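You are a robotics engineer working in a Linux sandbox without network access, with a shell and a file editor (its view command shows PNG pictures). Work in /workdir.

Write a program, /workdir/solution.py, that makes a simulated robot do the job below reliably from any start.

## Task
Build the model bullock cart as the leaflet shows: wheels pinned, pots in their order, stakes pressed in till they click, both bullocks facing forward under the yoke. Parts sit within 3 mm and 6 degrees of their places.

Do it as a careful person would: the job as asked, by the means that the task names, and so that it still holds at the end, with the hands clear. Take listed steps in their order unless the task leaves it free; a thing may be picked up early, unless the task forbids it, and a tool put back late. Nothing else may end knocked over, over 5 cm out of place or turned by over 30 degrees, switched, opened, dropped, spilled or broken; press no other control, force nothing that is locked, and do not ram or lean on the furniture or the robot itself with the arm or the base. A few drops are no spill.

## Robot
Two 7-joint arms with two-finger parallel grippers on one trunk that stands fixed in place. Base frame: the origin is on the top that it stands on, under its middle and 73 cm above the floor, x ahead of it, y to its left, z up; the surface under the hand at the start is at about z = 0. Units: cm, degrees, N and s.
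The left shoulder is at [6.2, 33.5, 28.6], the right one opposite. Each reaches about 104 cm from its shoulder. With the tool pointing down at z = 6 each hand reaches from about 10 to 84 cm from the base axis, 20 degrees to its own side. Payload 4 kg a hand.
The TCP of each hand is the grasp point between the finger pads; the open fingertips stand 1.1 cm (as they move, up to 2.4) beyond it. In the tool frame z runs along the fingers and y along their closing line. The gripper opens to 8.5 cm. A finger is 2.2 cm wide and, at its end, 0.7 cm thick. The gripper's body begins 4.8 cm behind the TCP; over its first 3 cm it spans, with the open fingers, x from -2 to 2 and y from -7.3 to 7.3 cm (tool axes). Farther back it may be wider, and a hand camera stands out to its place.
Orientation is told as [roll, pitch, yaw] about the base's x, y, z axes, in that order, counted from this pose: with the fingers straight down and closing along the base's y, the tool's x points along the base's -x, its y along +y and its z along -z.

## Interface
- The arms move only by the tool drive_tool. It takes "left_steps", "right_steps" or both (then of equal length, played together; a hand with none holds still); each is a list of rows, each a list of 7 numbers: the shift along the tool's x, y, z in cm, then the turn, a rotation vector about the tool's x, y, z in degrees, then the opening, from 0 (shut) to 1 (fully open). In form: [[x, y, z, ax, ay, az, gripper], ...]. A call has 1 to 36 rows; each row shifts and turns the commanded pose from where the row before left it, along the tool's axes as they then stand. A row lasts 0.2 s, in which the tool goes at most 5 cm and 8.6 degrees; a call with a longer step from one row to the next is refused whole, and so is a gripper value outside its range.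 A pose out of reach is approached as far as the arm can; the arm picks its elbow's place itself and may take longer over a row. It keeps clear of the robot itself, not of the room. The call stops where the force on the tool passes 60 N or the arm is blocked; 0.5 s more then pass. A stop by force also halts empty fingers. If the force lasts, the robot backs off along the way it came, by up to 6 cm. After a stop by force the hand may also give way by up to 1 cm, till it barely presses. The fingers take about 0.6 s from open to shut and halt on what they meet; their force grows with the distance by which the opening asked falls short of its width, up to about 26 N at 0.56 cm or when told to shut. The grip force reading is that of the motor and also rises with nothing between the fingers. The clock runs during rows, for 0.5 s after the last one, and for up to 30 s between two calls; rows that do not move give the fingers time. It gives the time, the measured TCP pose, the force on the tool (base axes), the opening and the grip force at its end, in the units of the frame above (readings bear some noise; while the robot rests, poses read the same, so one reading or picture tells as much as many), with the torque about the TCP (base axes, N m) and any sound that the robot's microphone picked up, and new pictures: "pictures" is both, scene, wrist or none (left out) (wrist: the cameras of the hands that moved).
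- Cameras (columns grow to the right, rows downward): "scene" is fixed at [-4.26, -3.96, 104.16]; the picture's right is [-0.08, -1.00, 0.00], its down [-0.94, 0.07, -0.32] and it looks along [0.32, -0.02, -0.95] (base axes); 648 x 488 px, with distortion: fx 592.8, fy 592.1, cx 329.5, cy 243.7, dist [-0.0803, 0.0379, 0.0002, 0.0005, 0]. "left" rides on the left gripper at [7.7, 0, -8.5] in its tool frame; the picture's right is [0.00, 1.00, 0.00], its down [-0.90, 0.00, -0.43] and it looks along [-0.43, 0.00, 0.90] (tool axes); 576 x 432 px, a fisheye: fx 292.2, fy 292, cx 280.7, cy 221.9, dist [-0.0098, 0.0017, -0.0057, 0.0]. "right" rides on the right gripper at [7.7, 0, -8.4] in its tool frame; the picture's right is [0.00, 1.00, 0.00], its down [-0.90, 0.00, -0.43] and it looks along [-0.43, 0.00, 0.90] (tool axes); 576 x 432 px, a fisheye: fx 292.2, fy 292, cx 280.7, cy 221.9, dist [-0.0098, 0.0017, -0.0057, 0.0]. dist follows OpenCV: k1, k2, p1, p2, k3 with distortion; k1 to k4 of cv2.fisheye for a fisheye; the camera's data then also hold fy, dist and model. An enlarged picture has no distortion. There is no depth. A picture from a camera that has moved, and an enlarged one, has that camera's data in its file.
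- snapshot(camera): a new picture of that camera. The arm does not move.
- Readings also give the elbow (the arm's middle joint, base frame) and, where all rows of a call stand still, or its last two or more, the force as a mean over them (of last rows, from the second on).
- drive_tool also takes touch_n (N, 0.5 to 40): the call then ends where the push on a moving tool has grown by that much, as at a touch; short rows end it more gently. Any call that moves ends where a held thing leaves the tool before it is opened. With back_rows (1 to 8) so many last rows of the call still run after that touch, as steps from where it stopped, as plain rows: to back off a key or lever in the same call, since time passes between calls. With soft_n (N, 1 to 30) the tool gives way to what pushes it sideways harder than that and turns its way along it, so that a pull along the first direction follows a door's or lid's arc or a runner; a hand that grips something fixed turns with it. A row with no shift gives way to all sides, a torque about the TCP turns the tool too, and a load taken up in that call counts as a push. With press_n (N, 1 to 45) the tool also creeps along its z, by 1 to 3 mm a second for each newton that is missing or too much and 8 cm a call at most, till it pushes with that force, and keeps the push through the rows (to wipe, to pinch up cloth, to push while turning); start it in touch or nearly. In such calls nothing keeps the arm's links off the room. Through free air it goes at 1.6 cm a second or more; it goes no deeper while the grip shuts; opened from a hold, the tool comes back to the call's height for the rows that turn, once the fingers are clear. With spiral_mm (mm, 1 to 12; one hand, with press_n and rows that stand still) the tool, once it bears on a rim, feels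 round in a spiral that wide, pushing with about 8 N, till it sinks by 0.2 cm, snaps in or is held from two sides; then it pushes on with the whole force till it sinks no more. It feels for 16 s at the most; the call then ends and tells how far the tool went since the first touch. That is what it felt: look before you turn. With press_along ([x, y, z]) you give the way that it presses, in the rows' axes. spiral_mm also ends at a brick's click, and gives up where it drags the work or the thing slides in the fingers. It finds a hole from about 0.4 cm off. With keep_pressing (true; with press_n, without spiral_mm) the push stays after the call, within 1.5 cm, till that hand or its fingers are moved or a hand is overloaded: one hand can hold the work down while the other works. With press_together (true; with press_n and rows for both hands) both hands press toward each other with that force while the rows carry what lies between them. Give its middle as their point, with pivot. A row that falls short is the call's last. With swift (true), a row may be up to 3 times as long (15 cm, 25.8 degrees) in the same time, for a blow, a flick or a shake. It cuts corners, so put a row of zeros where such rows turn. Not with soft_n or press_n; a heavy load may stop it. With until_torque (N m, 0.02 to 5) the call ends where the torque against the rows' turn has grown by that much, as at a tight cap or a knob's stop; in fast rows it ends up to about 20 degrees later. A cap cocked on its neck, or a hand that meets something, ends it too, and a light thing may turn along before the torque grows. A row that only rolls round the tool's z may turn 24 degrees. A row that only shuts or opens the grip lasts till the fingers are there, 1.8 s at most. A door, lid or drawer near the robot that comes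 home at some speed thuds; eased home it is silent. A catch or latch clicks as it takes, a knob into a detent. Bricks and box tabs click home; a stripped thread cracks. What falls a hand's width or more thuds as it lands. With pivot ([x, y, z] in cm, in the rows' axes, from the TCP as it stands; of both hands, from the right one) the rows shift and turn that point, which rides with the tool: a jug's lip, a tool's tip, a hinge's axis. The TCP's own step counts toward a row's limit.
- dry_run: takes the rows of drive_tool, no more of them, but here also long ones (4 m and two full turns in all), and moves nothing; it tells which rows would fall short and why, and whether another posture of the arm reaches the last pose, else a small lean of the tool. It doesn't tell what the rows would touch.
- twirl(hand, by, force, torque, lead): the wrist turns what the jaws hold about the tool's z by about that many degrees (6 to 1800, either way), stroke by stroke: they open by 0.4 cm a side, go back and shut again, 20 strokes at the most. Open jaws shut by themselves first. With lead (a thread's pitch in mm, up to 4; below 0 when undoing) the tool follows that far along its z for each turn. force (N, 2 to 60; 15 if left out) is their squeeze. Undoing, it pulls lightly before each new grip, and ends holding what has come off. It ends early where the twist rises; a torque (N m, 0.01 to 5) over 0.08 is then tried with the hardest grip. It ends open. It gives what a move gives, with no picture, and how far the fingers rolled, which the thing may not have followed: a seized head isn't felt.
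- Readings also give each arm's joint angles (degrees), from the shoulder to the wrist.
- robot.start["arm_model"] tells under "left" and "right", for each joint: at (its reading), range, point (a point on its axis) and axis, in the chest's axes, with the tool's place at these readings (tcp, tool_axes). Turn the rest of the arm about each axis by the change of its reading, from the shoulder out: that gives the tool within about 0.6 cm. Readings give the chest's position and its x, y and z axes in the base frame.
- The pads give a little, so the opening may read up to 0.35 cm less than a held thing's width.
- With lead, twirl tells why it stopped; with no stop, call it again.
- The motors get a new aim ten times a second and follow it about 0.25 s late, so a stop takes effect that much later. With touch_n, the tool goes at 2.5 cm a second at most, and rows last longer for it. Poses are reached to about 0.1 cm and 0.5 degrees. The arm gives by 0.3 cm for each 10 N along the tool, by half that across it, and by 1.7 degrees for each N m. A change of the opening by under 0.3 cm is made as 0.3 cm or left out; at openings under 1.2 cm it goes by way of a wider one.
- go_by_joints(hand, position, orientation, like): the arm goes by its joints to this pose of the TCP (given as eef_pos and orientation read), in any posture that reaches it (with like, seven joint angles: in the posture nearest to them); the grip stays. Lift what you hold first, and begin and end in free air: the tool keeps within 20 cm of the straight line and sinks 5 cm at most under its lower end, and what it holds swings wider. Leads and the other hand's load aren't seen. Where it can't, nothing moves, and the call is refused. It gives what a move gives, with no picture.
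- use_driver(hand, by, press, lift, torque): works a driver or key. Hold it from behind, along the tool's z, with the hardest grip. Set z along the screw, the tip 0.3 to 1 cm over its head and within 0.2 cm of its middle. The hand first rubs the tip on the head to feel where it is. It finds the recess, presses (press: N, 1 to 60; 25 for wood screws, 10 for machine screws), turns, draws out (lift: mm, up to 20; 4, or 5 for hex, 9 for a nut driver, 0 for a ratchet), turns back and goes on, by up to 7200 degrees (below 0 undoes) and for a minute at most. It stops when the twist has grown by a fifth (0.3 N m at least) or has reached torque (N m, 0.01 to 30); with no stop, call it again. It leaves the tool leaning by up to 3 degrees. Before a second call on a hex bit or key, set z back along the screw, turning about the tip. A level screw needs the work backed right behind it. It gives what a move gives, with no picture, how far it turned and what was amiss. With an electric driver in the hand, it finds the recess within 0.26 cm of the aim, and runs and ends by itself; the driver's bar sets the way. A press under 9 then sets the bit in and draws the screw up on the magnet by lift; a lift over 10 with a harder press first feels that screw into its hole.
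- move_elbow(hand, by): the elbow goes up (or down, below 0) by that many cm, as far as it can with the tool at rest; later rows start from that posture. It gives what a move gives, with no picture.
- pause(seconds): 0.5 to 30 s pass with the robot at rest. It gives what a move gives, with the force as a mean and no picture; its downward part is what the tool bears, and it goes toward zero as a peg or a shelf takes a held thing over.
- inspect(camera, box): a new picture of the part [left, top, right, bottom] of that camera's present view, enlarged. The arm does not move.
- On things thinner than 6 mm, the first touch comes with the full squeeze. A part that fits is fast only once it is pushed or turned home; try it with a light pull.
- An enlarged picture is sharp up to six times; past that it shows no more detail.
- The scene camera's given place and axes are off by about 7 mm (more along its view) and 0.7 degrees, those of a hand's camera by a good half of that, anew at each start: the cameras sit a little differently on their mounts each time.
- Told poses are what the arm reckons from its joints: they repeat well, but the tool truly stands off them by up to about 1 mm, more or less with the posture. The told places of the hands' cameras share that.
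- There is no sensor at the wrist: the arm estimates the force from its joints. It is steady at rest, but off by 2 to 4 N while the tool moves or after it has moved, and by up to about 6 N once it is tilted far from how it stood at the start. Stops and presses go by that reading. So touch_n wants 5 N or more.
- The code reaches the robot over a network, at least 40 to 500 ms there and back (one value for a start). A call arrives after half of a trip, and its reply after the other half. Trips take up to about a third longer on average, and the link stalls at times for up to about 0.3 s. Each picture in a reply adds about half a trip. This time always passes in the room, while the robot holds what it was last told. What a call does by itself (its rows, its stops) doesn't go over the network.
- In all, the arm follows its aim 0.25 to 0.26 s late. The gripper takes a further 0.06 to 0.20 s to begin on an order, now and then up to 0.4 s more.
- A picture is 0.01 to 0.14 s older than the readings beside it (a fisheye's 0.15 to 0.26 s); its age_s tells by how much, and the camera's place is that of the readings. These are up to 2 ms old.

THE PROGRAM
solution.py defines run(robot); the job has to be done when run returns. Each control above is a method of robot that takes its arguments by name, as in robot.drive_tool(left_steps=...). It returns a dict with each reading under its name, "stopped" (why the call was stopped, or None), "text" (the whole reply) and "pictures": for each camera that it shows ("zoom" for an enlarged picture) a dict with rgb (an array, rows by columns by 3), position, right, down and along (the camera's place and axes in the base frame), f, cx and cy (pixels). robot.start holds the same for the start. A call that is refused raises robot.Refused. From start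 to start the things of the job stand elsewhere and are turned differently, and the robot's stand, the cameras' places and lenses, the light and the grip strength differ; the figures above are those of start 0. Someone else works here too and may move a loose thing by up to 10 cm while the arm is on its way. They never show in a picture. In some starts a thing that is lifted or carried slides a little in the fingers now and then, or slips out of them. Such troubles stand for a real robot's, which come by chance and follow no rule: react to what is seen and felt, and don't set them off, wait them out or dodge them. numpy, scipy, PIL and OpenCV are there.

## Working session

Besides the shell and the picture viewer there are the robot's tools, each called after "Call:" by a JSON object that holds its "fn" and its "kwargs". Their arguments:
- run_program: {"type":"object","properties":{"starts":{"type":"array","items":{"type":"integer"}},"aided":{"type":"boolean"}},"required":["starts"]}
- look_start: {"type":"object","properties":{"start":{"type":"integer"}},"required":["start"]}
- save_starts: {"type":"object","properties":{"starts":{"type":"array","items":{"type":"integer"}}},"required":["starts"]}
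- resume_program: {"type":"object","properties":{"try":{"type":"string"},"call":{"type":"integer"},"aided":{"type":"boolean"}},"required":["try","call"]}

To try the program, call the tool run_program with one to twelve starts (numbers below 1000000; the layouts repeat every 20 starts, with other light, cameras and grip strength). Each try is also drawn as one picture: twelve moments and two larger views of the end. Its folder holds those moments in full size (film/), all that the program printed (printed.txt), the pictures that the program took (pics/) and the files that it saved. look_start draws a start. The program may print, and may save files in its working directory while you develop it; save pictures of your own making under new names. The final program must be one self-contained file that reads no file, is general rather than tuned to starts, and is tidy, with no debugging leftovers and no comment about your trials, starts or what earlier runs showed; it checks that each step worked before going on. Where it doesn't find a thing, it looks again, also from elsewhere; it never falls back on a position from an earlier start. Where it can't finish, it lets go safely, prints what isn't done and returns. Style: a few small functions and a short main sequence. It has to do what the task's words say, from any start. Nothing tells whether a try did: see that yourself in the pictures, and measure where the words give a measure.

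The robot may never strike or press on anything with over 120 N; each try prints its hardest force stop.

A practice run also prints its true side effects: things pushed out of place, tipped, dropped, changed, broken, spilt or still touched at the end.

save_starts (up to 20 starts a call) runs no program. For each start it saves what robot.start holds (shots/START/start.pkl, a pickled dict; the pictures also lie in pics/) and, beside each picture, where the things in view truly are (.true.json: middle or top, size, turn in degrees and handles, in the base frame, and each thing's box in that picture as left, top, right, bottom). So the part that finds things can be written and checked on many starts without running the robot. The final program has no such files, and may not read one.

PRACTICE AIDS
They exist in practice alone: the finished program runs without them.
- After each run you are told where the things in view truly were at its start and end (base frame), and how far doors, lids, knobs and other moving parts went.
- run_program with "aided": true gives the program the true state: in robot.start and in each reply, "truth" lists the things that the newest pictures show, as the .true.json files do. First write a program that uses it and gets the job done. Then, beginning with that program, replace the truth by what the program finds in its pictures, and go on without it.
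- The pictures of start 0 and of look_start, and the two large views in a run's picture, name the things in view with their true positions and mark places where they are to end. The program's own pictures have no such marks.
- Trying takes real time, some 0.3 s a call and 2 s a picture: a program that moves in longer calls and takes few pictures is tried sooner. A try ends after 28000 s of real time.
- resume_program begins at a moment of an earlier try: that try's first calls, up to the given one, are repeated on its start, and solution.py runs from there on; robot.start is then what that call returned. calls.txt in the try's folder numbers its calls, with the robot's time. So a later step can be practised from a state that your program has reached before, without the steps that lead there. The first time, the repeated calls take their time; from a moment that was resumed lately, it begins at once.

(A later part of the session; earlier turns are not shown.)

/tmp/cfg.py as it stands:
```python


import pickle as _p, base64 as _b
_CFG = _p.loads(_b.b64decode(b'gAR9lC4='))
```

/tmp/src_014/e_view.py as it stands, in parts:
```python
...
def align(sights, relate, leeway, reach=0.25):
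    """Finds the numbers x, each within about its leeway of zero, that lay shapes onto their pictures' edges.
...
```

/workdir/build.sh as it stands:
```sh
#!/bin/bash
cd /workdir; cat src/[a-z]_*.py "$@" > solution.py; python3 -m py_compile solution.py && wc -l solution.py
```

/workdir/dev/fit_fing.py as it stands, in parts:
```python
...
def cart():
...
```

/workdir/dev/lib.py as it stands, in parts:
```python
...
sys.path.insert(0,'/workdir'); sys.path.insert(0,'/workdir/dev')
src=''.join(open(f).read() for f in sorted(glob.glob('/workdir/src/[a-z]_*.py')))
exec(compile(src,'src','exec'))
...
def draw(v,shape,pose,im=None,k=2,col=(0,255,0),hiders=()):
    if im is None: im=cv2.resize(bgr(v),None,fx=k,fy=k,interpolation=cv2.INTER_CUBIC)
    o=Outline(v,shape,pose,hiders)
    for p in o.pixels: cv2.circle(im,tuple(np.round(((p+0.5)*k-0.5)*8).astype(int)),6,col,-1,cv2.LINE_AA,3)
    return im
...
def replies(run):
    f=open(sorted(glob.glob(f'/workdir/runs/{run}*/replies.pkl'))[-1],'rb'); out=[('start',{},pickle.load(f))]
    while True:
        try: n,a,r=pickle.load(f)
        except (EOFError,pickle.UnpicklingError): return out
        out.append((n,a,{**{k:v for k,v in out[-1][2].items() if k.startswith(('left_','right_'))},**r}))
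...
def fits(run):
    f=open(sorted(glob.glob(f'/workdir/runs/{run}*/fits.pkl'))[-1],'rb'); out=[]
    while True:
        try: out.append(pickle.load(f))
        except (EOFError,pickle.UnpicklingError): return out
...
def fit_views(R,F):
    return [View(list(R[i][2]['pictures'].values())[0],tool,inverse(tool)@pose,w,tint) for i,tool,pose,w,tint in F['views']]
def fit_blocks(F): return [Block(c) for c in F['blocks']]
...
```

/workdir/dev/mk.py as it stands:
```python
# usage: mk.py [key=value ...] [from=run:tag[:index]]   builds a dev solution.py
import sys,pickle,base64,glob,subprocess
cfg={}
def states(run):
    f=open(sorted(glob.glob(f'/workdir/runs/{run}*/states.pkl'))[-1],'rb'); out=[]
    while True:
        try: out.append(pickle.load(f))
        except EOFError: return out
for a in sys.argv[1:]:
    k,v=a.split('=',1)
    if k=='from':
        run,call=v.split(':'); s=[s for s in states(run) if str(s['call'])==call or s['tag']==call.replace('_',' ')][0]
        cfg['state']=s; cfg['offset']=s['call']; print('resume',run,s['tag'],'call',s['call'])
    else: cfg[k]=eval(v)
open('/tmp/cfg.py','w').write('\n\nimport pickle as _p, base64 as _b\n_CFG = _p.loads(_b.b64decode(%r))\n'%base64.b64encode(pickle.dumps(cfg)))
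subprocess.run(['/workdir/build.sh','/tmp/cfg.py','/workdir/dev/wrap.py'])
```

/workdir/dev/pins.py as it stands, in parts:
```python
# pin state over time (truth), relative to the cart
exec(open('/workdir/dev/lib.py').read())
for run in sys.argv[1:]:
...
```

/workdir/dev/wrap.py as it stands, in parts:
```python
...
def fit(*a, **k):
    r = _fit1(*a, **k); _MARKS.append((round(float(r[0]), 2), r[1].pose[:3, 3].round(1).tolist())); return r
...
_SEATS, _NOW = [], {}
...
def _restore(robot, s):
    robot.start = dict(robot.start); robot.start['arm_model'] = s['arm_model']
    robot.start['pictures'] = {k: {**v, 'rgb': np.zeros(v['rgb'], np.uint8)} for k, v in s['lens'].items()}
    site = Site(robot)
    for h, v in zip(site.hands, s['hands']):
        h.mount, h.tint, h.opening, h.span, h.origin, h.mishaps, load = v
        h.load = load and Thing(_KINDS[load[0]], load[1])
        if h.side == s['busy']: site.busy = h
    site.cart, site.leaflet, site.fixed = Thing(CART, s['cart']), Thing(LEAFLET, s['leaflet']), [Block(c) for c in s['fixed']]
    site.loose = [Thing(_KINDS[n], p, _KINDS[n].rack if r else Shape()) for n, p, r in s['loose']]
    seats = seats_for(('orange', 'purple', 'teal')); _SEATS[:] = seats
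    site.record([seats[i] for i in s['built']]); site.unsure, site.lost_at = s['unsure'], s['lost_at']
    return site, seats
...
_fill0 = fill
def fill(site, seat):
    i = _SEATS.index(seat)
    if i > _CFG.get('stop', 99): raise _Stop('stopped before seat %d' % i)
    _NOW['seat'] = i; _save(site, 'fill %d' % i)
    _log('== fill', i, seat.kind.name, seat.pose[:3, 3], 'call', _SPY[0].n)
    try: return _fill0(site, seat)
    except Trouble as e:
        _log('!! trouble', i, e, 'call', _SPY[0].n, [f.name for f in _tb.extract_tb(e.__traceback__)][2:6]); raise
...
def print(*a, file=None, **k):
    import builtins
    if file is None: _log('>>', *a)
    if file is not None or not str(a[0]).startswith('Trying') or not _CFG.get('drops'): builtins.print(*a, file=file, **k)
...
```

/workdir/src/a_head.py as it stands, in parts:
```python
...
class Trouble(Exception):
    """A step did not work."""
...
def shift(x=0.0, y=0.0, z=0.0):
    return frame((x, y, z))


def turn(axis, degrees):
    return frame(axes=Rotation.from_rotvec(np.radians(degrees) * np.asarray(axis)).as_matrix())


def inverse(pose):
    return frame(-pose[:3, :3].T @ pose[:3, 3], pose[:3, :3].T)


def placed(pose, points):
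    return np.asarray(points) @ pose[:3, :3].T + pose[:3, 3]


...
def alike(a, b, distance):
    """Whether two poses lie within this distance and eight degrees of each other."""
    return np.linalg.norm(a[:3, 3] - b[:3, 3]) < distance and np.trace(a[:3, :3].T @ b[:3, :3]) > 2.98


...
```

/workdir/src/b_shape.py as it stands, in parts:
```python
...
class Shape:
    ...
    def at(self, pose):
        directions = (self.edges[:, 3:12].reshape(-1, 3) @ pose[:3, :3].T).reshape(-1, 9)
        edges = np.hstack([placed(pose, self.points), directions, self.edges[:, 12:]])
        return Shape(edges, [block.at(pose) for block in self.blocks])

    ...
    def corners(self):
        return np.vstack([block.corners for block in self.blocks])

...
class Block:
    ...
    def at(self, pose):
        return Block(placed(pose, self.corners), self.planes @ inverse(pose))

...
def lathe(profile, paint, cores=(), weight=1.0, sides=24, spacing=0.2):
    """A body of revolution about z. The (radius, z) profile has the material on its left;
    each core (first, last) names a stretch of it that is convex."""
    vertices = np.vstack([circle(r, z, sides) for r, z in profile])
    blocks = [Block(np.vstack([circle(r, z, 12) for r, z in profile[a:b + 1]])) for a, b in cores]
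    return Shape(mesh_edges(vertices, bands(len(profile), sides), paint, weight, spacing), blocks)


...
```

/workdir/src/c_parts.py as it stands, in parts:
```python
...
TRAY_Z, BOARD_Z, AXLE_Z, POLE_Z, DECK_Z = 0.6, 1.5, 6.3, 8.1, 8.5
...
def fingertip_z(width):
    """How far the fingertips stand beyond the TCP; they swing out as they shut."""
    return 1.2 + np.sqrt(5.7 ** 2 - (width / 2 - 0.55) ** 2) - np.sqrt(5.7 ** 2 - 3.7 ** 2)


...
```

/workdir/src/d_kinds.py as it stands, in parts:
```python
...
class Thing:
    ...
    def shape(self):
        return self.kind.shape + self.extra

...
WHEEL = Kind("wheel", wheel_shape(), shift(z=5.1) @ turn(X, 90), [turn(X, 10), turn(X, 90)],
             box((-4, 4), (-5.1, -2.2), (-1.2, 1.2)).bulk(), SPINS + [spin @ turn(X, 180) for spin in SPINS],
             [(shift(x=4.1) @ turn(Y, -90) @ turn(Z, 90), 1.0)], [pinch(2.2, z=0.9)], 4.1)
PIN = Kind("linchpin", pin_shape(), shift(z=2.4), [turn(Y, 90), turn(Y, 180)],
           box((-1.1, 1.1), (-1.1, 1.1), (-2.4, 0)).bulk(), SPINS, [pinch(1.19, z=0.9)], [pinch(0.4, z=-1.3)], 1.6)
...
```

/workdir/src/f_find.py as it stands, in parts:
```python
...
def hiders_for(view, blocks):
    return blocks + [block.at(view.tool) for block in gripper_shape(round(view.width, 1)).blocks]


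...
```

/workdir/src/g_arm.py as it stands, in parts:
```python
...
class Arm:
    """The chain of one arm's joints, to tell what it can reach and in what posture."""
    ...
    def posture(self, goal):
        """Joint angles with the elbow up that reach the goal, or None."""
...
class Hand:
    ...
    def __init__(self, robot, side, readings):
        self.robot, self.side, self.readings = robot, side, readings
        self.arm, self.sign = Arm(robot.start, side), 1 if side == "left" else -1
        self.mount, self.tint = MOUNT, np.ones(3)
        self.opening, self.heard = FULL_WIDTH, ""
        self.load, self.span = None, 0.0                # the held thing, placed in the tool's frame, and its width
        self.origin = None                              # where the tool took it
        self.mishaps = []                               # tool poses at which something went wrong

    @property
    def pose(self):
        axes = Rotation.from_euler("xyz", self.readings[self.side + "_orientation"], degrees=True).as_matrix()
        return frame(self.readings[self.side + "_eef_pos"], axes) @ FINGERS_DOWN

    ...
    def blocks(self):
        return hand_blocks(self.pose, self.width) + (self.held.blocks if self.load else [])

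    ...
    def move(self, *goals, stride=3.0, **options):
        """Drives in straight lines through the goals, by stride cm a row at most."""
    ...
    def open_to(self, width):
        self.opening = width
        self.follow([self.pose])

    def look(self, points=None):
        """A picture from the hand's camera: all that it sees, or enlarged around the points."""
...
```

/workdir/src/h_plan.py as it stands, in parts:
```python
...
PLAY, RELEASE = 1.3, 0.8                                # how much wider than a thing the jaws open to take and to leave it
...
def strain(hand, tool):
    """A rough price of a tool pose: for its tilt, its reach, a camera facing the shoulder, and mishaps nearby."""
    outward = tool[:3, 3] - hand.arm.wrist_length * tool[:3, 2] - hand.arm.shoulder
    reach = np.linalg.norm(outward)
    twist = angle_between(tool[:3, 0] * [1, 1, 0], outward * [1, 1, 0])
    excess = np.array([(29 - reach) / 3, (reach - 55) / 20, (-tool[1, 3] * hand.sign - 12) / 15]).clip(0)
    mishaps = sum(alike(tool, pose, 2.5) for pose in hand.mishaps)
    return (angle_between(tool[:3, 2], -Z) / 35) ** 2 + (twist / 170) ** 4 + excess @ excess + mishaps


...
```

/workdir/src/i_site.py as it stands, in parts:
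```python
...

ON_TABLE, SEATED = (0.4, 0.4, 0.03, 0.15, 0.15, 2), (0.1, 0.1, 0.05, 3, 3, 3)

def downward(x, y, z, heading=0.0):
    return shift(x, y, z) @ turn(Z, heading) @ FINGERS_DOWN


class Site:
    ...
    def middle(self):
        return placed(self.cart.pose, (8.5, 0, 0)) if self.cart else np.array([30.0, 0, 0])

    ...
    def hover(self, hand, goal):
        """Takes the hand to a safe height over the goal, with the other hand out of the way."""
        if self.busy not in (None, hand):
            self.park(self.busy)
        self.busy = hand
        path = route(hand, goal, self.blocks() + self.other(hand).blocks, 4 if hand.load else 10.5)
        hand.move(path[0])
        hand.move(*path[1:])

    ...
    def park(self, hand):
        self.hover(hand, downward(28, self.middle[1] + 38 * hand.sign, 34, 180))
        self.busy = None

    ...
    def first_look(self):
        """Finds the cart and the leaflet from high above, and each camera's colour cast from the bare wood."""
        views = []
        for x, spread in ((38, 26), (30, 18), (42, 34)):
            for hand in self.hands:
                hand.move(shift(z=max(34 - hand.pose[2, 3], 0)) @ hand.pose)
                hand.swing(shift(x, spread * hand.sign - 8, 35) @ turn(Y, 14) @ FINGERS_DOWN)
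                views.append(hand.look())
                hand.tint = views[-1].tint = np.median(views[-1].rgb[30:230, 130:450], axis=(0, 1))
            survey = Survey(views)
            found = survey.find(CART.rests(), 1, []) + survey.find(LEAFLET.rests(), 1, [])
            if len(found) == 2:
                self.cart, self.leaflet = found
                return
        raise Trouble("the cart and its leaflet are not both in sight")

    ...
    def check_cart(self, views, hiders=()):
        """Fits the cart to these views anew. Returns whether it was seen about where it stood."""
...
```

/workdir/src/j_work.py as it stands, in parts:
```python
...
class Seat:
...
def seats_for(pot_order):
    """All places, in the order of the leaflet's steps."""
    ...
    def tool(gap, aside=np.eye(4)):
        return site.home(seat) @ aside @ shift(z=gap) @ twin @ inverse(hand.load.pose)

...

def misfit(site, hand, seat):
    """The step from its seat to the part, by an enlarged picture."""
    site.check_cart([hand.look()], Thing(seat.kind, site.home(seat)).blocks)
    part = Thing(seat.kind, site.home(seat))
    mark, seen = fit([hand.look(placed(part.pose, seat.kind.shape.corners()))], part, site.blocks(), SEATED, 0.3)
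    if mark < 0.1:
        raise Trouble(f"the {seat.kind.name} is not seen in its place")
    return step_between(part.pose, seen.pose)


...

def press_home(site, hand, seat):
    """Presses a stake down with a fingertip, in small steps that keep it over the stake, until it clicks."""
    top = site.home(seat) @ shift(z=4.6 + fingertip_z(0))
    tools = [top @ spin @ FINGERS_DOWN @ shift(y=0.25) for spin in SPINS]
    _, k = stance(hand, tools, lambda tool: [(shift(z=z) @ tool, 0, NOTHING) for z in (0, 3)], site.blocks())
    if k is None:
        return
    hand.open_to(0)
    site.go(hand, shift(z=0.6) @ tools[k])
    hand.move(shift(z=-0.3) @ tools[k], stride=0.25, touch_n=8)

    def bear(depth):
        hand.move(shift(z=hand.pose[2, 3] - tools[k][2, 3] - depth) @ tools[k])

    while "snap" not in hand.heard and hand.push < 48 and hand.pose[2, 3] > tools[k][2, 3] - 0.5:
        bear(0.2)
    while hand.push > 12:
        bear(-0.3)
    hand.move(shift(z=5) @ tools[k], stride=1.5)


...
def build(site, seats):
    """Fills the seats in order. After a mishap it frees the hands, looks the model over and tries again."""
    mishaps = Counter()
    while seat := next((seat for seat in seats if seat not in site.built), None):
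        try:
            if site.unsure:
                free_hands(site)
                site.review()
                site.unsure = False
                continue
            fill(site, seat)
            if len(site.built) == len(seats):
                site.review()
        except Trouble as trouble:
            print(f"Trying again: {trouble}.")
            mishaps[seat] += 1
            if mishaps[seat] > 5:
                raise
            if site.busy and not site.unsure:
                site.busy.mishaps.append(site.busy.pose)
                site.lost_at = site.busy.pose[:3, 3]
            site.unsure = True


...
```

```bash
cd /workdir; for s in 2 3 5 6; do echo start $s; grep -n -A34 "== fill 2 " runs/016_start$s/log.txt | tail -22 | cut -c1-170; done
```

```text
start 2
187-   #125 l 4r  [32.31 26.36  9.5 ] [  0.1   0.1 165.2] F [-0.4  0.9 -1.3] w 1.12 
188-   #126 inspect left 
189-  fit linchpin mark 0.71 at [-0.61  0.02  3.05] step [-0.02  0.02 -0.   -0.08  0.   -0.  ]
190-  fit linchpin mark 0.72 at [-0.61  0.02  3.05] step [-0.01  0.02 -0.   -0.28  0.33 -0.  ]
191-  fit linchpin mark 0.72 at [-0.65  0.02  3.1 ] step [-0.06  0.02 -0.25 -0.28  0.67 -0.  ]
192-  fit linchpin mark 0.13 at [-0.62  0.    3.81] step [ -0.03   0.     0.16   0.15 -11.61   0.  ]
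193-   #127 l 1r  [32.31 26.36  9.46] [  0.1   0.  165.2] F [-0.2  0.7 -1.6] w 1.12 
194-   #128 l 18r  [ 44.23 -12.68  14.87] [  -0.4    0.3 -177.6] F [ 1.5  1.  -2.5] w 1.12 
195-   #129 inspect left 
196-  fit linchpin mark 0.56 at [-0.61  0.03  3.05] step [ 0.    0.   -0.   -0.02  0.   -0.  ]
197-  fit linchpin mark 0.56 at [-0.62  0.03  3.06] step [-0.01  0.    0.01 -0.09  0.45 -0.  ]
198-  fit linchpin mark 0.50 at [-0.64  0.03  3.18] step [-0.03  0.   -0.17 -0.06  8.66 -0.01]
199-  fit linchpin mark 0.12 at [-0.49  0.03  3.76] step [ 0.12  0.    0.11 -0.   -2.69  0.  ]
200-   #130 snapshot left 
201-  fit cart mark 0.82 at [ 36.18 -13.    -0.07] step [ 0.04 -0.04 -0.07 -0.22  0.03  0.01]
202-   #131 l 2r  [ 44.44 -12.57  12.03] [   0.3   -0.2 -177.6] F [-0.7 -0.5 -0.8] w 1.12 
203-   #132 inspect left 
204-  fit linchpin mark 0.54 at [-0.61  0.03  3.05] step [-0.  0. -0.  0.  0. -0.]
205-  fit linchpin mark 0.37 at [-0.61  0.03  3.2 ] step [-0.   -0.    0.15  0.17  9.79 -0.02]
206-  fit linchpin mark 0.41 at [-0.71  0.03  3.31] step [-0.1  -0.   -0.04  0.18 10.5  -0.02]
207-  fit linchpin mark 0.15 at [-0.47  0.04  3.83] step [ 0.14  0.01  0.18  0.09 -0.81  0.  ]
208-   #133 snapshot left 
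start 3
185-   #124 inspect left 
186-  fit linchpin mark 0.77 at [-0.28  0.01  2.98] step [-0.01  0.01 -0.    0.02  0.    0.01]
187-  fit linchpin mark 0.76 at [-0.26  0.01  2.92] step [ 0.02  0.01 -0.06  0.11 -1.54  0.03]
188-  fit linchpin mark 0.74 at [-0.36  0.01  3.09] step [-0.01  0.01 -0.17  0.16  0.82  0.04]
189-  fit linchpin mark 0.54 at [-0.47  0.02  3.27] step [-0.04  0.02 -0.29  0.14  1.91  0.04]
190-   #125 l 1r  [38.44 31.99  9.29] [  0.3  14.8 120.1] F [-0.3 -2.8 -3.1] w 1.12 
191-   #126 l 24r  [28.32  9.83 17.91] [ -0.1  14.8 174.4] F [1.5 0.  0.2] w 1.12 
192-   #127 inspect left 
193-  fit linchpin mark 0.67 at [-0.29  0.02  2.98] step [-0.    0.01  0.    0.02  0.    0.  ]
194-  fit linchpin mark 0.67 at [-0.31  0.02  3.02] step [-0.02  0.01  0.04  0.14  0.5   0.04]
195-  fit linchpin mark 0.62 at [-0.37  0.02  3.11] step [-0.01  0.01 -0.16  0.17  0.91  0.05]
196-  fit linchpin mark 0.60 at [-0.43  0.02  3.2 ] step [ 0.    0.01 -0.36  0.18  1.31  0.05]
197-   #128 snapshot left 
198-  fit cart mark 0.94 at [36.42  9.07 -0.02] step [ 0.03 -0.04 -0.02  0.12 -0.    0.06]
199-   #129 l 4r  [28.36  9.9  11.95] [ -0.1  14.7 174.4] F [ 0.9 -0.4  1.2] w 1.12 
200-   #130 inspect left 
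201-  fit linchpin mark 0.60 at [-0.28  0.02  2.98] step [0.   0.   0.   0.02 0.   0.  ]
202-  fit linchpin mark 0.59 at [-0.32  0.02  3.04] step [-0.04  0.    0.06  0.12  0.67  0.03]
203-  fit linchpin mark 0.57 at [-0.38  0.02  3.12] step [-0.02  0.01 -0.14  0.15  1.03  0.04]
204-  fit linchpin mark 0.54 at [-0.46  0.03  3.25] step [-0.02  0.01 -0.3   0.07  2.5   0.02]
205-   #131 snapshot left 
206-  fit cart mark 0.93 at [36.37  9.09 -0.04] step [-0.05  0.03 -0.04  0.13 -0.01 -0.02]
start 5
185-   #123 l 5r  [34.81 29.53  9.25] [ -0.4 -14.6 135.4] F [ 0.4 -0.6 -1.6] w 1.12 
186-   #124 inspect left 
187-  fit linchpin mark 0.71 at [-0.35  0.02  3.05] step [-0.03  0.02  0.   -0.07  0.    0.02]
188-  fit linchpin mark 0.77 at [-0.43  0.02  3.18] step [-0.12  0.02  0.13 -0.35  0.76  0.09]
189-  fit linchpin mark 0.78 at [-0.48  0.02  3.24] step [-0.23  0.02 -0.1  -0.33  1.09  0.09]
190-  fit linchpin mark 0.12 at [-0.16  0.02  3.71] step [ 0.01  0.02  0.08 -0.12  2.94  0.03]
191-   #125 l 1r  [34.8  29.54  9.25] [ -0.4 -14.6 135.4] F [ 0.4 -0.7 -1.5] w 1.12 
192-   #126 l 20r  [25.12 10.2  16.86] [ -0.2 -14.4   2.8] F [ 0.1  0.3 -2.1] w 1.12 
193-   #127 inspect left 
194-  fit linchpin mark 0.80 at [-0.35  0.03  3.05] step [ 0.    0.01  0.   -0.04  0.    0.01]
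195-  fit linchpin mark 0.80 at [-0.4   0.03  3.13] step [-0.05  0.01  0.08 -0.17  0.91  0.04]
196-  fit linchpin mark 0.78 at [-0.43  0.03  3.17] step [-0.15  0.01 -0.17 -0.16  1.14  0.04]
197-  fit linchpin mark 0.14 at [-0.22  0.03  3.75] step [-0.01  0.01  0.12  0.03  3.95 -0.01]
198-   #128 snapshot left 
199-  fit cart mark 0.89 at [33.73  8.57 -0.02] step [-0.01 -0.05 -0.02  0.16 -0.07 -0.18]
200-   #129 l 4r  [25.11 10.04 11.8 ] [  0.2 -14.6   2.9] F [-0.3  0.9 -1. ] w 1.12 
201-   #130 inspect left 
202-  fit linchpin mark 0.49 at [-0.34  0.03  3.05] step [ 0.    0.    0.   -0.01  0.    0.  ]
203-  fit linchpin mark 0.49 at [-0.38  0.03  3.11] step [-0.04  0.    0.06 -0.03  0.61  0.01]
204-  fit linchpin mark 0.41 at [-0.48  0.03  3.28] step [-0.21 -0.   -0.06 -0.08  2.72  0.02]
205-  fit linchpin mark 0.23 at [-0.12  0.04  3.7 ] step [ 0.07  0.01  0.07  0.08  1.31 -0.02]
206-   #131 snapshot left 
start 6
185-   #123 l 5r  [37.02 25.6   9.38] [  -0.1   14.8 -134.7] F [-0.2 -2.  -1.4] w 1.12 
186-   #124 inspect left 
187-  fit linchpin mark 0.68 at [-0.12  0.01  3.03] step [0.05 0.01 0.   0.02 0.   0.  ]
188-  fit linchpin mark 0.69 at [-0.19  0.01  3.13] step [-0.02  0.01  0.1   0.08  0.63  0.02]
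189-  fit linchpin mark 0.70 at [-0.26  0.01  3.24] step [-0.02  0.01 -0.07  0.06  1.09  0.02]
190-  fit linchpin mark 0.67 at [-0.34  0.01  3.36] step [-0.02  0.01 -0.25  0.04  1.56  0.01]
191-   #125 l 1r  [37.02 25.61  9.35] [  -0.1   14.8 -134.7] F [-0.3 -2.  -1.4] w 1.12 
192-   #126 l 12r  [28.33  4.45 17.93] [   0.1   14.8 -177.7] F [-0.9 -1.3 -1. ] w 1.12 
193-   #127 inspect left 
194-  fit linchpin mark 0.66 at [-0.12  0.02  3.03] step [-0.    0.01  0.    0.01  0.    0.  ]
195-  fit linchpin mark 0.67 at [-0.17  0.02  3.11] step [-0.05  0.01  0.08  0.05  0.61  0.01]
196-  fit linchpin mark 0.69 at [-0.24  0.02  3.21] step [-0.04  0.01 -0.11  0.04  1.02  0.01]
197-  fit linchpin mark 0.67 at [-0.31  0.02  3.31] step [-0.04  0.   -0.29  0.02  1.47  0.  ]
198-   #128 snapshot left 
199-  fit cart mark 0.94 at [36.73  4.87 -0.06] step [ 0.04  0.07 -0.06  0.24 -0.01  0.06]
200-   #129 l 5r  [28.45  4.57 11.88] [  -0.3   15.  -177.1] F [ 0.  -1.5 -2. ] w 1.12 
201-   #130 inspect left 
202-  fit linchpin mark 0.59 at [-0.12  0.02  3.03] step [-0.    0.01  0.    0.    0.    0.  ]
203-  fit linchpin mark 0.60 at [-0.17  0.02  3.11] step [-0.05  0.    0.08  0.02  0.62  0.01]
204-  fit linchpin mark 0.60 at [-0.25  0.02  3.23] step [-0.05  0.   -0.08 -0.03  1.72 -0.01]
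205-  fit linchpin mark 0.55 at [-0.32  0.02  3.35] step [-0.04 -0.   -0.26  0.04  2.54  0.01]
206-   #131 snapshot left 
```

```bash
cd /workdir; for s in 2 3 5 6; do echo start $s; awk '/== fill 2 /,/== fill 4 /' runs/016_start$s/log.txt | awk "/touch_n': 8/,/== fill/" | cut -c1-170; done
```

```text
start 2
   #135 l 8r {'touch_n': 8} [ 44.39 -12.6    9.98] [   0.     0.  -177.6] F [-0.2  0.3  2.3] w 1.12 
   #136 l 1r  [ 44.38 -12.62   9.84] [   0.     0.  -177.6] F [ 0.2  0.1 -1. ] w 2.01 
   #137 snapshot left 
  fit cart mark 0.82 at [ 36.17 -12.99  -0.05] step [ 0.03  0.04 -0.05 -0.2  -0.04 -0.  ]
   #138 inspect left 
  fit linchpin mark 0.45 at [ 43.76 -12.71   6.87] step [-0.05 -0.08  0.02  4.12  0.    0.  ]
   #139 l 4r  [ 44.36 -12.65  14.85] [   0.     0.  -177.5] F [ 1.4  0.9 -0.9] w 2.01 
== fill 3 linchpin [0.   7.65 6.9 ] call 139
   #158 l 8r {'touch_n': 8} [ 27.99 -13.32   9.98] [ -0.2 -14.8   2.6] F [0.1 1.3 5.1] w 1.12 
   #159 l 1r  [ 27.97 -13.31   9.96] [ -0.2 -14.7   2.6] F [0.3 0.5 0.3] w 2.04 
   #160 snapshot left 
  fit cart mark 0.82 at [ 36.16 -12.95  -0.06] step [ 0.01  0.03 -0.06 -0.11  0.01  0.07]
   #161 inspect left 
  fit linchpin mark 0.37 at [ 28.55 -13.24   6.86] step [ 0.03  0.05  0.02 -2.03  0.25 -0.  ]
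   #162 l 4r  [ 28.07 -13.29  14.86] [ -0.3 -14.8   2.6] F [ 0.  -2.1  0. ] w 2.01 
== fill 4 orange pot [-4.6  0.   7.7] call 162
start 3
   #133 l 8r {'touch_n': 8} [28.31  9.85  9.88] [  0.3  15.2 174.5] F [ 1.2 -1.5  3.1] w 1.12 
   #134 l 1r  [28.28  9.86  9.77] [  0.3  15.2 174.5] F [ 0.8 -1.7  0.7] w 2.0 
   #135 snapshot left 
  fit cart mark 0.92 at [36.39  9.08 -0.04] step [ 0.02 -0.02 -0.04  0.1  -0.03 -0.04]
   #136 inspect left 
  fit linchpin mark 0.43 at [28.75  9.72  6.86] step [-0.02 -0.11  0.    2.03 -0.15  0.  ]
   #137 l 4r  [28.33  9.84 14.75] [  0.2  14.9 174.5] F [ 0.6 -2.2 -0.6] w 2.0 
== fill 3 linchpin [0.   7.65 6.9 ] call 137
   #156 l 8r {'touch_n': 8} [44.72  8.29  9.87] [ -0.2 -15.4 174.2] F [-2.4  0.3  4.9] w 1.12 
   #157 l 2r {'touch_n': 12} [44.7   8.29  9.87] [ -0.2 -14.8 174.2] F [-3.6  0.9  9.2] w 1.12 
   #158 l 1r  [44.69  8.3   9.86] [ -0.2 -14.8 174.2] F [-1.7 -0.5 -0.1] w 2.0 
   #159 snapshot left 
  fit cart mark 0.83 at [36.36  9.07 -0.03] step [-0.03 -0.07 -0.03  0.05 -0.03  0.01]
   #160 inspect left 
  fit linchpin mark 0.31 at [43.98  8.42  6.88] step [ 0.01  0.11  0.   -3.69  0.44 -0.  ]
   #161 l 4r  [44.69  8.34 14.48] [ -0.2 -14.7 174.2] F [-0.4 -1.6 -2.1] w 2.0 
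== fill 4 orange pot [-4.6  0.   7.7] call 161
start 5
   #133 l 8r {'touch_n': 8} [25.17 10.    9.8 ] [  0.1 -14.8   3.4] F [-1.5  1.9  3.3] w 1.12 
   #134 l 1r  [25.11 10.09  9.62] [  0.1 -14.8   3.4] F [-1.   0.6 -0.2] w 2.0 
   #135 snapshot left 
  fit cart mark 0.87 at [33.75  8.62 -0.01] step [ 0.   -0.   -0.01  0.18 -0.08  0.08]
   #136 inspect left 
  fit linchpin mark 0.33 at [26.31 10.07  6.9 ] step [ 0.06 -0.1   0.02  2.96  0.59  0.01]
   #137 l 4r  [25.14 10.07 14.65] [  0.1 -14.8   3.4] F [-0.7 -0.7 -1.5] w 2.05 
== fill 3 linchpin [0.   7.65 6.9 ] call 137
   #156 l 8r {'touch_n': 8} [41.71  6.94  9.84] [ -0.2 -14.7 168. ] F [-0.2  0.5  3. ] w 1.15 
   #157 l 1r  [41.69  6.97  9.7 ] [ -0.2 -14.7 168. ] F [ 0.3 -0.5  0.7] w 2.0 
   #158 snapshot left 
  fit cart mark 0.86 at [33.71  8.63 -0.02] step [-0.    0.03 -0.02  0.08 -0.11 -0.05]
   #159 inspect left 
  fit linchpin mark 0.33 at [41.22  7.12  6.89] step [ 0.04  0.08 -0.   -3.49  1.21 -0.  ]
   #160 l 4r  [41.66  6.95 14.75] [ -0.1 -14.6 168. ] F [ 0.2 -1.5 -1. ] w 2.0 
== fill 4 orange pot [-4.6  0.   7.7] call 160
start 6
   #133 l 8r {'touch_n': 8} [28.41  4.37  9.91] [   0.    14.5 -177.5] F [-1.9  0.2  6.2] w 1.12 
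   #134 l 1r  [28.4  4.4  9.9] [  -0.1   14.5 -177.5] F [ 0.3 -0.3 -0.6] w 2.0 
   #135 snapshot left 
  fit cart mark 0.92 at [36.7   4.8  -0.05] step [ 0.   -0.01 -0.05  0.14  0.04  0.04]
   #136 inspect left 
  fit linchpin mark 0.58 at [29.03  4.35  6.86] step [-0.03 -0.07  0.01  2.44 -0.39 -0.  ]
   #137 l 4r  [28.36  4.44 14.71] [   0.    14.5 -177.6] F [ 0.8 -0.4  0.1] w 2.0 
== fill 3 linchpin [0.   7.65 6.9 ] call 137
   #156 l 8r {'touch_n': 8} [44.87  5.2   9.9 ] [  -0.1  -14.8 -177.2] F [-2.  -0.3  3.8] w 1.15 
   #157 l 1r  [44.86  5.2   9.9 ] [  -0.2  -14.8 -177.2] F [-1.6 -1.3 -0.1] w 2.0 
   #158 snapshot left 
  fit cart mark 0.84 at [36.61  4.78 -0.01] step [-0.05 -0.03 -0.01  0.09 -0.04  0.14]
   #159 inspect left 
  fit linchpin mark 0.31 at [44.26  5.21  6.9 ] step [ 0.01  0.08  0.   -3.25  0.02 -0.  ]
   #160 l 4r  [44.88  5.19 14.7 ] [   0.   -14.6 -177.1] F [-0.4 -1.4 -0.7] w 2.0 
== fill 4 orange pot [-4.6  0.   7.7] call 160
```

```bash
cd /workdir; cat dev/mos.py; cat > /tmp/p1.py <<'EOF'
exec(open('/workdir/dev/lib.py').read())
ims=[]
for run,calls in (('016_start2',(138,161)),('016_start3',(136,160)),('016_start5',(136,159)),('016_start6',(136,159))):
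    R=replies(run)
    for c in calls:
        p=R[c][2]['pictures']['zoom']; im=cv2.cvtColor(np.uint8(np.clip(np.float32(p['rgb']),0,255)),cv2.COLOR_RGB2BGR); print(im.shape,p['f'])
        ims.append(cv2.resize(im,(400,400)))
cv2.imwrite('v/a.png',np.vstack([np.hstack(ims[:4]),np.hstack(ims[4:])]))
EOF
python3 /tmp/p1.py
```

```text
import sys,cv2,numpy as np
def mosaic(ims,cols,out,scale=1.0):
    h=max(i.shape[0] for i in ims); w=max(i.shape[1] for i in ims)
    ims=[cv2.copyMakeBorder(i,0,h-i.shape[0],0,w-i.shape[1],cv2.BORDER_CONSTANT) for i in ims]
    while len(ims)%cols: ims.append(np.zeros_like(ims[0]))
    m=np.vstack([np.hstack(ims[j:j+cols]) for j in range(0,len(ims),cols)])
    if scale!=1: m=cv2.resize(m,None,fx=scale,fy=scale,interpolation=cv2.INTER_AREA if scale<1 else cv2.INTER_CUBIC)
    cv2.imwrite(out,m)
if __name__=='__main__':
    out,cols,scale=sys.argv[1],int(sys.argv[2]),float(sys.argv[3])
    ims=[]
    for f in sys.argv[4:]:
        r=f.endswith(':r')
        i=cv2.imread(f[:-2] if r else f)
        ims.append(cv2.rotate(i,cv2.ROTATE_180) if r else i)
    mosaic(ims,cols,out,scale)
(576, 576, 3) 1612.3
(576, 576, 3) 1660.4
(576, 576, 3) 1660.4
(576, 576, 3) 1680.0
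(576, 576, 3) 1653.9
(576, 576, 3) 1673.4
(576, 576, 3) 1671.2
(576, 576, 3) 1684.4
```

View /workdir/v/a.png

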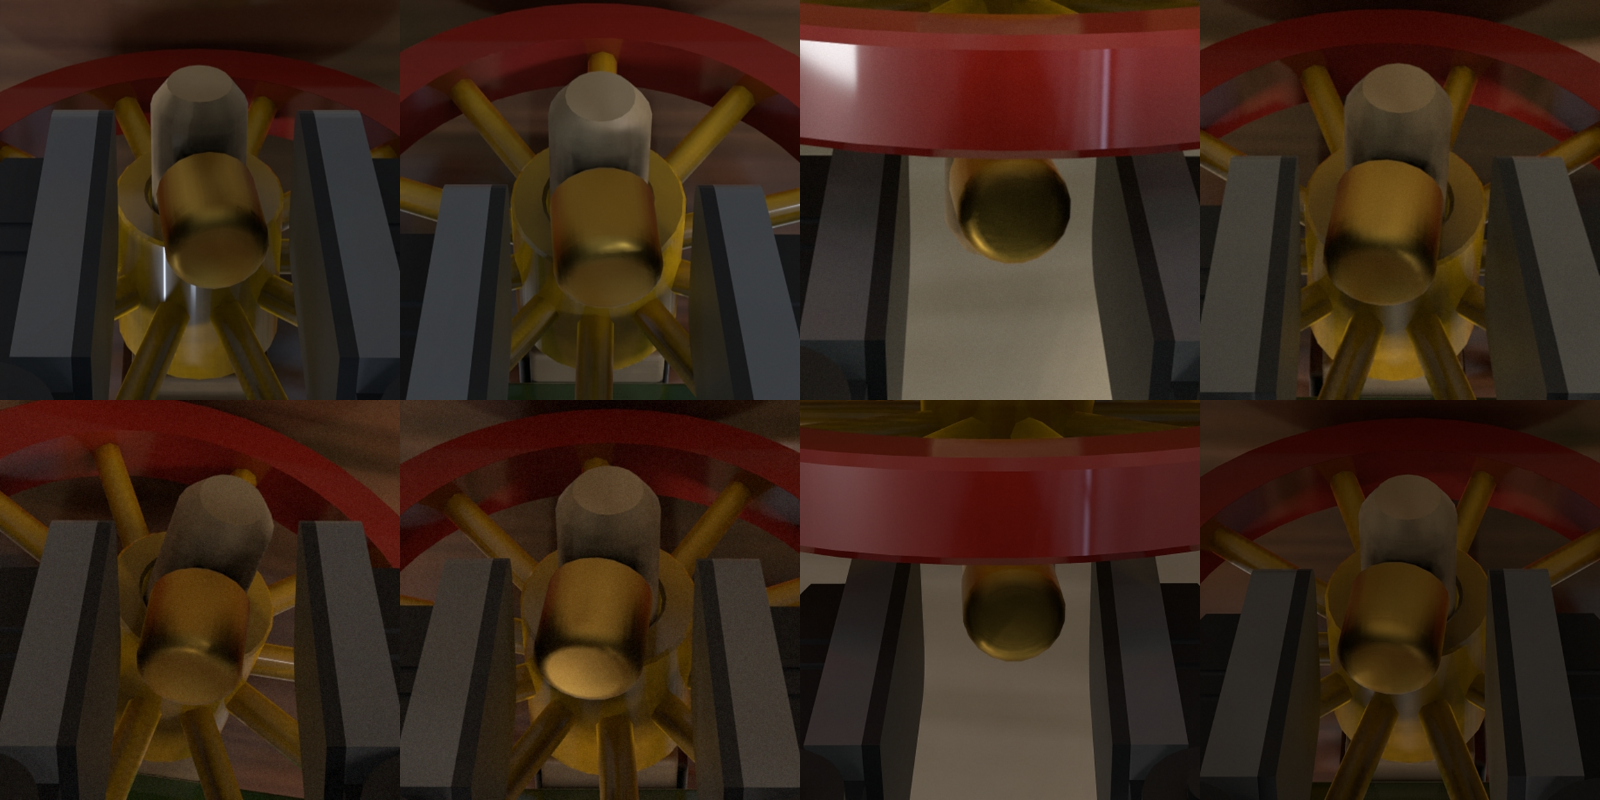

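```bash
cd /workdir; cat > /tmp/p2.py <<'EOF'
exec(open('/workdir/dev/lib.py').read())
S=seats_for(('orange','purple','teal')); ims=[]
axle = [(0, -8.7), (0.4, -8.7), (0.6, -8.4), (0.6, 8.4), (0.4, 8.7), (0, 8.7)]
AX=lathe(axle, "plain", [(0, 5)], spacing=0.1,sides=32).at(shift(z=AXLE_Z) @ turn(X, 90))
for run,calls,tr in (('016_start2',(138,161),(7,4)),('016_start3',(136,160),(6,8)),('016_start5',(136,159),(7,7)),('016_start6',(136,159),(5,7))):
    R=replies(run); FF=fits(run)
    for k,c in enumerate(calls):
        F=[f for f in FF if f['call']==c][0]; v=fit_views(R,F)[0]
        home=F['before']; cart=home@inverse(S[2+k].pose)
        wheel=WHEEL.shape.at(S[k].pose)
        hid=hiders_for(v,wheel.at(cart).blocks)
        pinb=[b.at(F['after']) for b in PIN.shape.blocks]
        sights=[(v,AX.at(inverse(S[2+k].pose)),hid+pinb),(v,PIN.shape,hid+AX.at(cart).blocks)]
        def rel(x):
            h=home@shift(*x[:3]); return [(v.pose,h),(v.pose,h@shift(x[3],x[4])@turn(Y,x[5]))]
        x,ag=align(sights,rel,[.1,.1,.05,.1,.1,15],0.25)
        print(run,k,'true',tr[k],x,'%.2f'%ag,'head %.3f'%(x[3]+0.8*np.radians(x[5])))
        (_,a),(_,b)=rel(x)
        im=draw(v,sights[0][1],a,k=1,hiders=sights[0][2]); im=draw(v,PIN.shape,b,im,k=1,col=(255,0,255),hiders=sights[1][2]); ims.append(cv2.resize(cv2.convertScaleAbs(im,alpha=1.5),(400,400)))
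cv2.imwrite('v/a.png',np.vstack([np.hstack(ims[:4]),np.hstack(ims[4:])]))
EOF
python3 /tmp/p2.py
```

```text
016_start2 0 true 7 [ 0.    0.    0.01 -0.06  0.06 -6.85] 0.97 head -0.158
016_start2 1 true 4 [ 0.02 -0.02  0.02  0.01 -0.01  3.78] 0.96 head 0.061
016_start3 0 true 6 [ 0.08  0.04 -0.01 -0.03 -0.05  5.68] 0.88 head 0.050
016_start3 1 true 8 [ 0.01 -0.01  0.01 -0.07  0.02 -9.09] 0.95 head -0.196
016_start5 0 true 7 [-0.03  0.03  0.02  0.08  0.06  7.06] 0.92 head 0.174
016_start5 1 true 7 [ 0.03 -0.02  0.01 -0.07  0.06 -7.72] 0.96 head -0.182
016_start6 0 true 5 [ 0.01 -0.06  0.01  0.02  0.01  4.57] 0.91 head 0.085
016_start6 1 true 7 [ 0.04 -0.    0.01 -0.07  0.02 -8.06] 0.88 head -0.180
```

View /workdir/v/a.png

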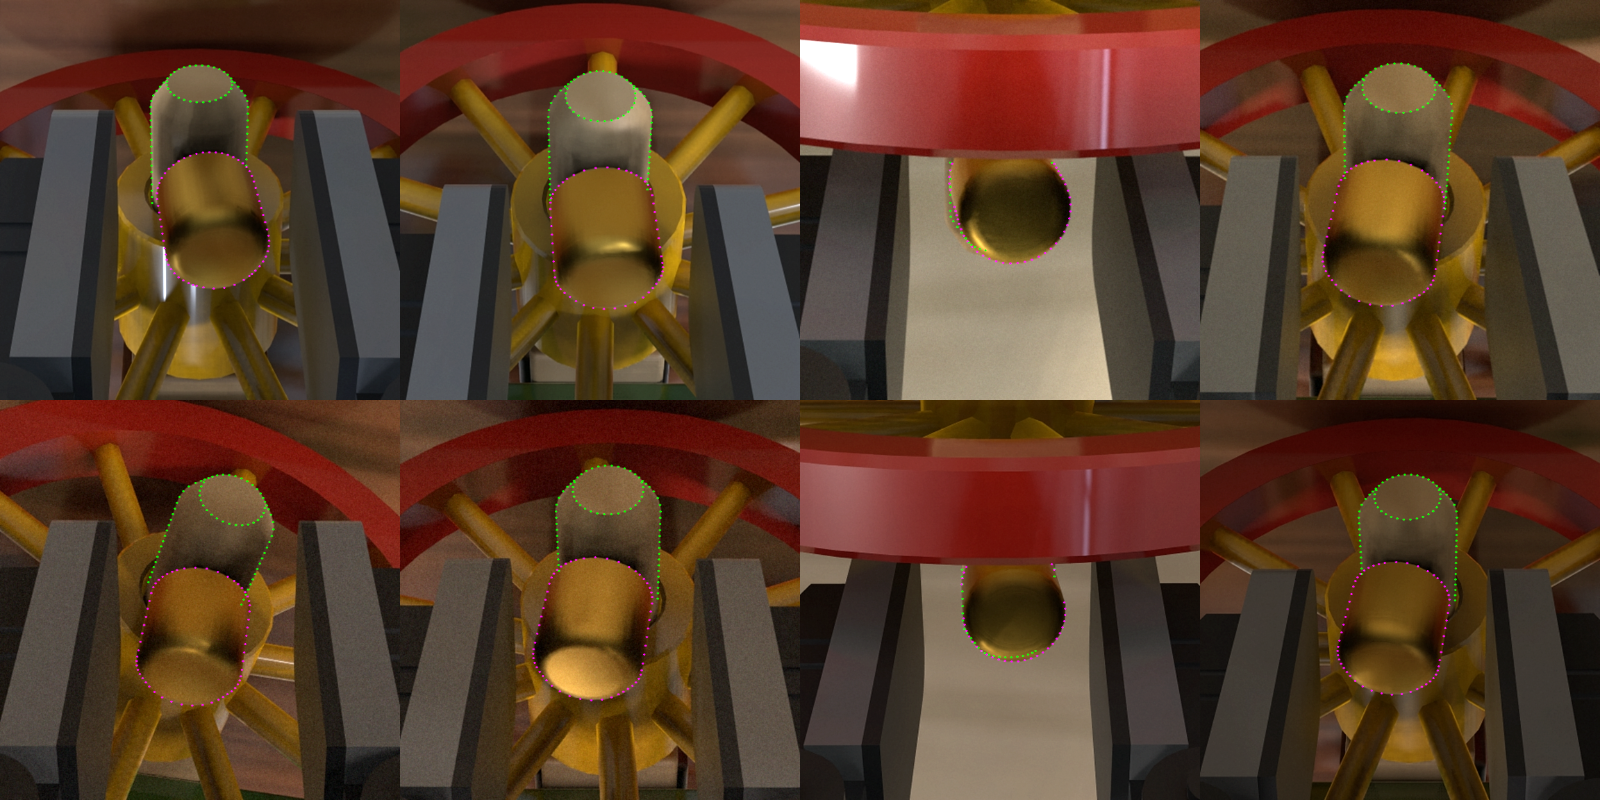

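```bash
cd /workdir; cat dev/ed.py; cat > /tmp/e.py <<'EOF'
exec(open('/workdir/dev/ed.py').read())
import re
def rep(f,a,b):
    s=open('/workdir/src/'+f).read(); assert s.count(a)==1,(f,a,s.count(a)); open('/workdir/src/'+f,'w').write(s.replace(a,b))
s=open('/workdir/src/j_work.py').read()
i,j=s.index('def misfit('),s.index('def press_home(')
s=s[:i]+'''def released(site, hand, seat):
    """The pose of a part that stands in its seat, by an enlarged picture."""
    site.check_cart([hand.look()], Thing(seat.kind, site.home(seat)).blocks)
    part = Thing(seat.kind, site.home(seat))
    view = hand.look(placed(part.pose, seat.kind.shape.corners()))
    mark, seen = fit([view], part, site.blocks(), TOPPLED if seat.kind is PIN else SEATED, 0.3)
    if mark < 0.1:
        raise Trouble(f"the {seat.kind.name} is not seen in its place")
    return seen.pose


def set_upright(site, hand, seat):
    """A linchpin topples across the axle till its shank meets the hole's wall, and the less, the nearer it stands
    to the hole's middle. One fingertip nudges it there."""
    for _ in range(12):
        hand.open_to(hand.span + PLAY)
        pin, across = released(site, hand, seat), hand.pose[:3, 1]
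        if abs(np.degrees(pin[:3, 2] @ site.cart.pose[:3, 0])) < 4.8:
            return
        leaning = across * np.sign(pin[:3, 2] @ across)
        goal = placed(pin, (0, 0, -1.2)) + 0.04 * leaning
        tip = placed(hand.pose, (0, 0, fingertip_z(hand.span)))
        hand.move(shift(*leaning * ((goal - tip) @ leaning - 0.2) + Z * (goal[2] + 1.8 - tip[2])) @ hand.pose)
        hand.open_to(hand.span + 2 * max((goal - hand.pose[:3, 3]) @ leaning, 0.03))
    hand.open_to(hand.span + PLAY)


def let_go(site, hand, seat):
    """Opens the jaws, draws back and returns whether the part sits right."""
    hand.load = None
    hand.open_to(hand.span + RELEASE)
    error = released(site, hand, seat)[:3, 3] - site.home(seat)[:3, 3]
    seated = np.linalg.norm(error) < 0.3
    if seated and seat.kind is PIN:
        set_upright(site, hand, seat)
    hand.move(shift(z=5) @ hand.pose, stride=1.5)
    return seated


'''+s[j:]
open('/workdir/src/j_work.py','w').write(s)
rep('i_site.py','ON_TABLE, SEATED = (0.4, 0.4, 0.03, 0.15, 0.15, 2), (0.1, 0.1, 0.05, 3, 3, 3)',
 'ON_TABLE, SEATED, TOPPLED = (0.4, 0.4, 0.03, 0.15, 0.15, 2), (0.1, 0.1, 0.05, 3, 3, 3), (0.15, 0.15, 0.05, 15, 15, 3)')
rep('g_arm.py','''        self.mishaps = []                               # tool poses at which something went wrong
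''','''        self.goal, self.mishaps = None, []              # where it was last sent, and where something went wrong
        self.border = 0.0                               # the y at which its own side of the table ends
''')
rep('h_plan.py','''    excess = np.array([(29 - reach) / 3, (reach - 55) / 20, (-tool[1, 3] * hand.sign - 12) / 15]).clip(0)
    mishaps = sum(alike(tool, pose, 2.5) for pose in hand.mishaps)''','''    excess = np.array([(29 - reach) / 3, (reach - 55) / 20, ((hand.border - tool[1, 3]) * hand.sign - 14) / 9]).clip(0)
    mishaps = sum(alike(tool, pose, 6) for pose in hand.mishaps)''')
rep('i_site.py','        self.busy = hand\n        path','        self.busy, hand.goal = hand, goal\n        path')
rep('i_site.py','downward(28, self.middle[1] + 38 * hand.sign, 34, 180)','downward(30, hand.border + 38 * hand.sign, 48, 180)')
rep('i_site.py','''                self.cart, self.leaflet = found
''','''                self.cart, self.leaflet = found
                self.hands[0].border = self.hands[1].border = self.middle[1]
''')
rep('j_work.py','site.busy.mishaps.append(site.busy.pose)','site.busy.mishaps.append(site.busy.goal)')
rep('j_work.py','''            fill(site, seat)
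''','''            fill(site, seat)
            for hand in site.hands:
                hand.mishaps.clear()
''')
s=open('/workdir/dev/wrap.py').read()
s=s.replace("    seats = seats_for(('orange', 'purple', 'teal')); _SEATS[:] = seats","    for h in site.hands: h.border = site.middle[1]; h.goal = h.pose\n    seats = seats_for(('orange', 'purple', 'teal')); _SEATS[:] = seats")
open('/workdir/dev/wrap.py','w').write(s)
EOF
python3 /tmp/e.py; cat > /tmp/p3.py <<'EOF'
exec(open('/workdir/dev/lib.py').read())
R=replies('016_start2'); st=R[0][2]
for side,sg in (('left',1),('right',-1)):
    a=Arm(st,side); print(a.low,a.high,a.wrist_length)
    for b in (-17,-8,0,6):
        for x,z in ((30,48),(28,44),(28,34)):
            q=a.posture(downward(x,b+38*sg,z,180)); print(side,b,x,z,q)
EOF
python3 /tmp/p3.py
```

```text
def sub(f,a,b):
    f='/workdir/'+f; s=open(f).read(); assert s.count(a)==1,(f,a,s.count(a)); open(f,'w').write(s.replace(a,b))
def between(f,a,b,new):
    f='/workdir/'+f; s=open(f).read(); i=s.index(a); j=s.index(b,i+1) if b else len(s); open(f,'w').write(s[:i]+new+s[j:])
[-168. -119. -168.   20. -168. -110. -168.] [168. 119. 168. 141. 168. 110. 168.] 30.950027463638865
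left -17 30 48 [ 26.79  -4.7    0.44  79.1    0.03 105.6  -26.33]
left -17 28 44 [ 29.02  -8.23   0.56  89.55   0.08  98.68 -28.43]
left -17 28 34 [ 29.06  -8.11   0.63 107.76   0.09  80.35 -28.44]
left -8 30 48 [  7.12  -8.21   0.23  82.06   0.03 106.15  -6.86]
left -8 28 44 [  7.81 -12.06   0.27  92.46   0.05  99.6   -7.52]
left -8 28 34 [  7.76 -12.17   0.25 110.85   0.05  81.32  -7.51]
left 0 30 48 [-12.06  -7.77   0.    81.7   -0.   106.07  12.08]
left 0 28 44 [-13.24 -11.57  -0.08  92.11  -0.02  99.47  13.17]
left 0 28 34 [-13.42 -11.64  -0.22 110.46  -0.05  81.18  13.22]
left 6 30 48 [-25.11  -5.26  -0.18  79.59  -0.02 105.67  24.94]
left 6 28 44 [-27.3   -8.82  -0.35  90.02  -0.06  98.81  26.96]
left 6 28 34 [-27.48  -8.73  -0.51 108.25  -0.08  80.48  27.  ]
[-168. -119. -168.   20. -168. -110. -168.] [168. 119. 168. 141. 168. 110. 168.] 30.950103392395963
right -17 30 48 [-43.17   3.09  -0.4   71.47   0.02 105.45  42.75]
right -17 28 44 [-45.86  -0.02  -0.54  82.14  -0.    97.89  45.29]
right -17 28 34 [-46.04   0.28  -0.73 100.14   0.    79.58  45.28]
right -8 30 48 [-29.05  -4.08  -0.23  78.54  -0.02 105.54  28.79]
right -8 28 44 [-31.44  -7.55  -0.4   88.99  -0.05  98.56  31.01]
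right -8 28 34 [-31.63  -7.4   -0.58 107.18  -0.08  80.23  31.04]
right 0 30 48 [-12.13  -7.79   0.01  81.72   0.   106.07  12.12]
right 0 28 44 [-13.31 -11.59  -0.07  92.12  -0.01  99.47  13.21]
right 0 28 34 [-13.49 -11.67  -0.21 110.48  -0.04  81.19  13.27]
right 6 30 48 [  2.25  -8.45   0.19  82.25   0.03 106.2   -2.08]
right 6 28 44 [  2.47 -12.32   0.2   92.65   0.04  99.67  -2.3 ]
right 6 28 34 [  2.38 -12.45   0.15 111.05   0.03  81.41  -2.27]
```

```bash
cd /workdir; sed -i 's/downward(30, hand.border + 38 \* hand.sign, 48, 180)/downward(29, hand.border + 38 * hand.sign, 45, 180)/' src/i_site.py; python3 dev/mk.py stop=3
```

```text
1695 solution.py
```

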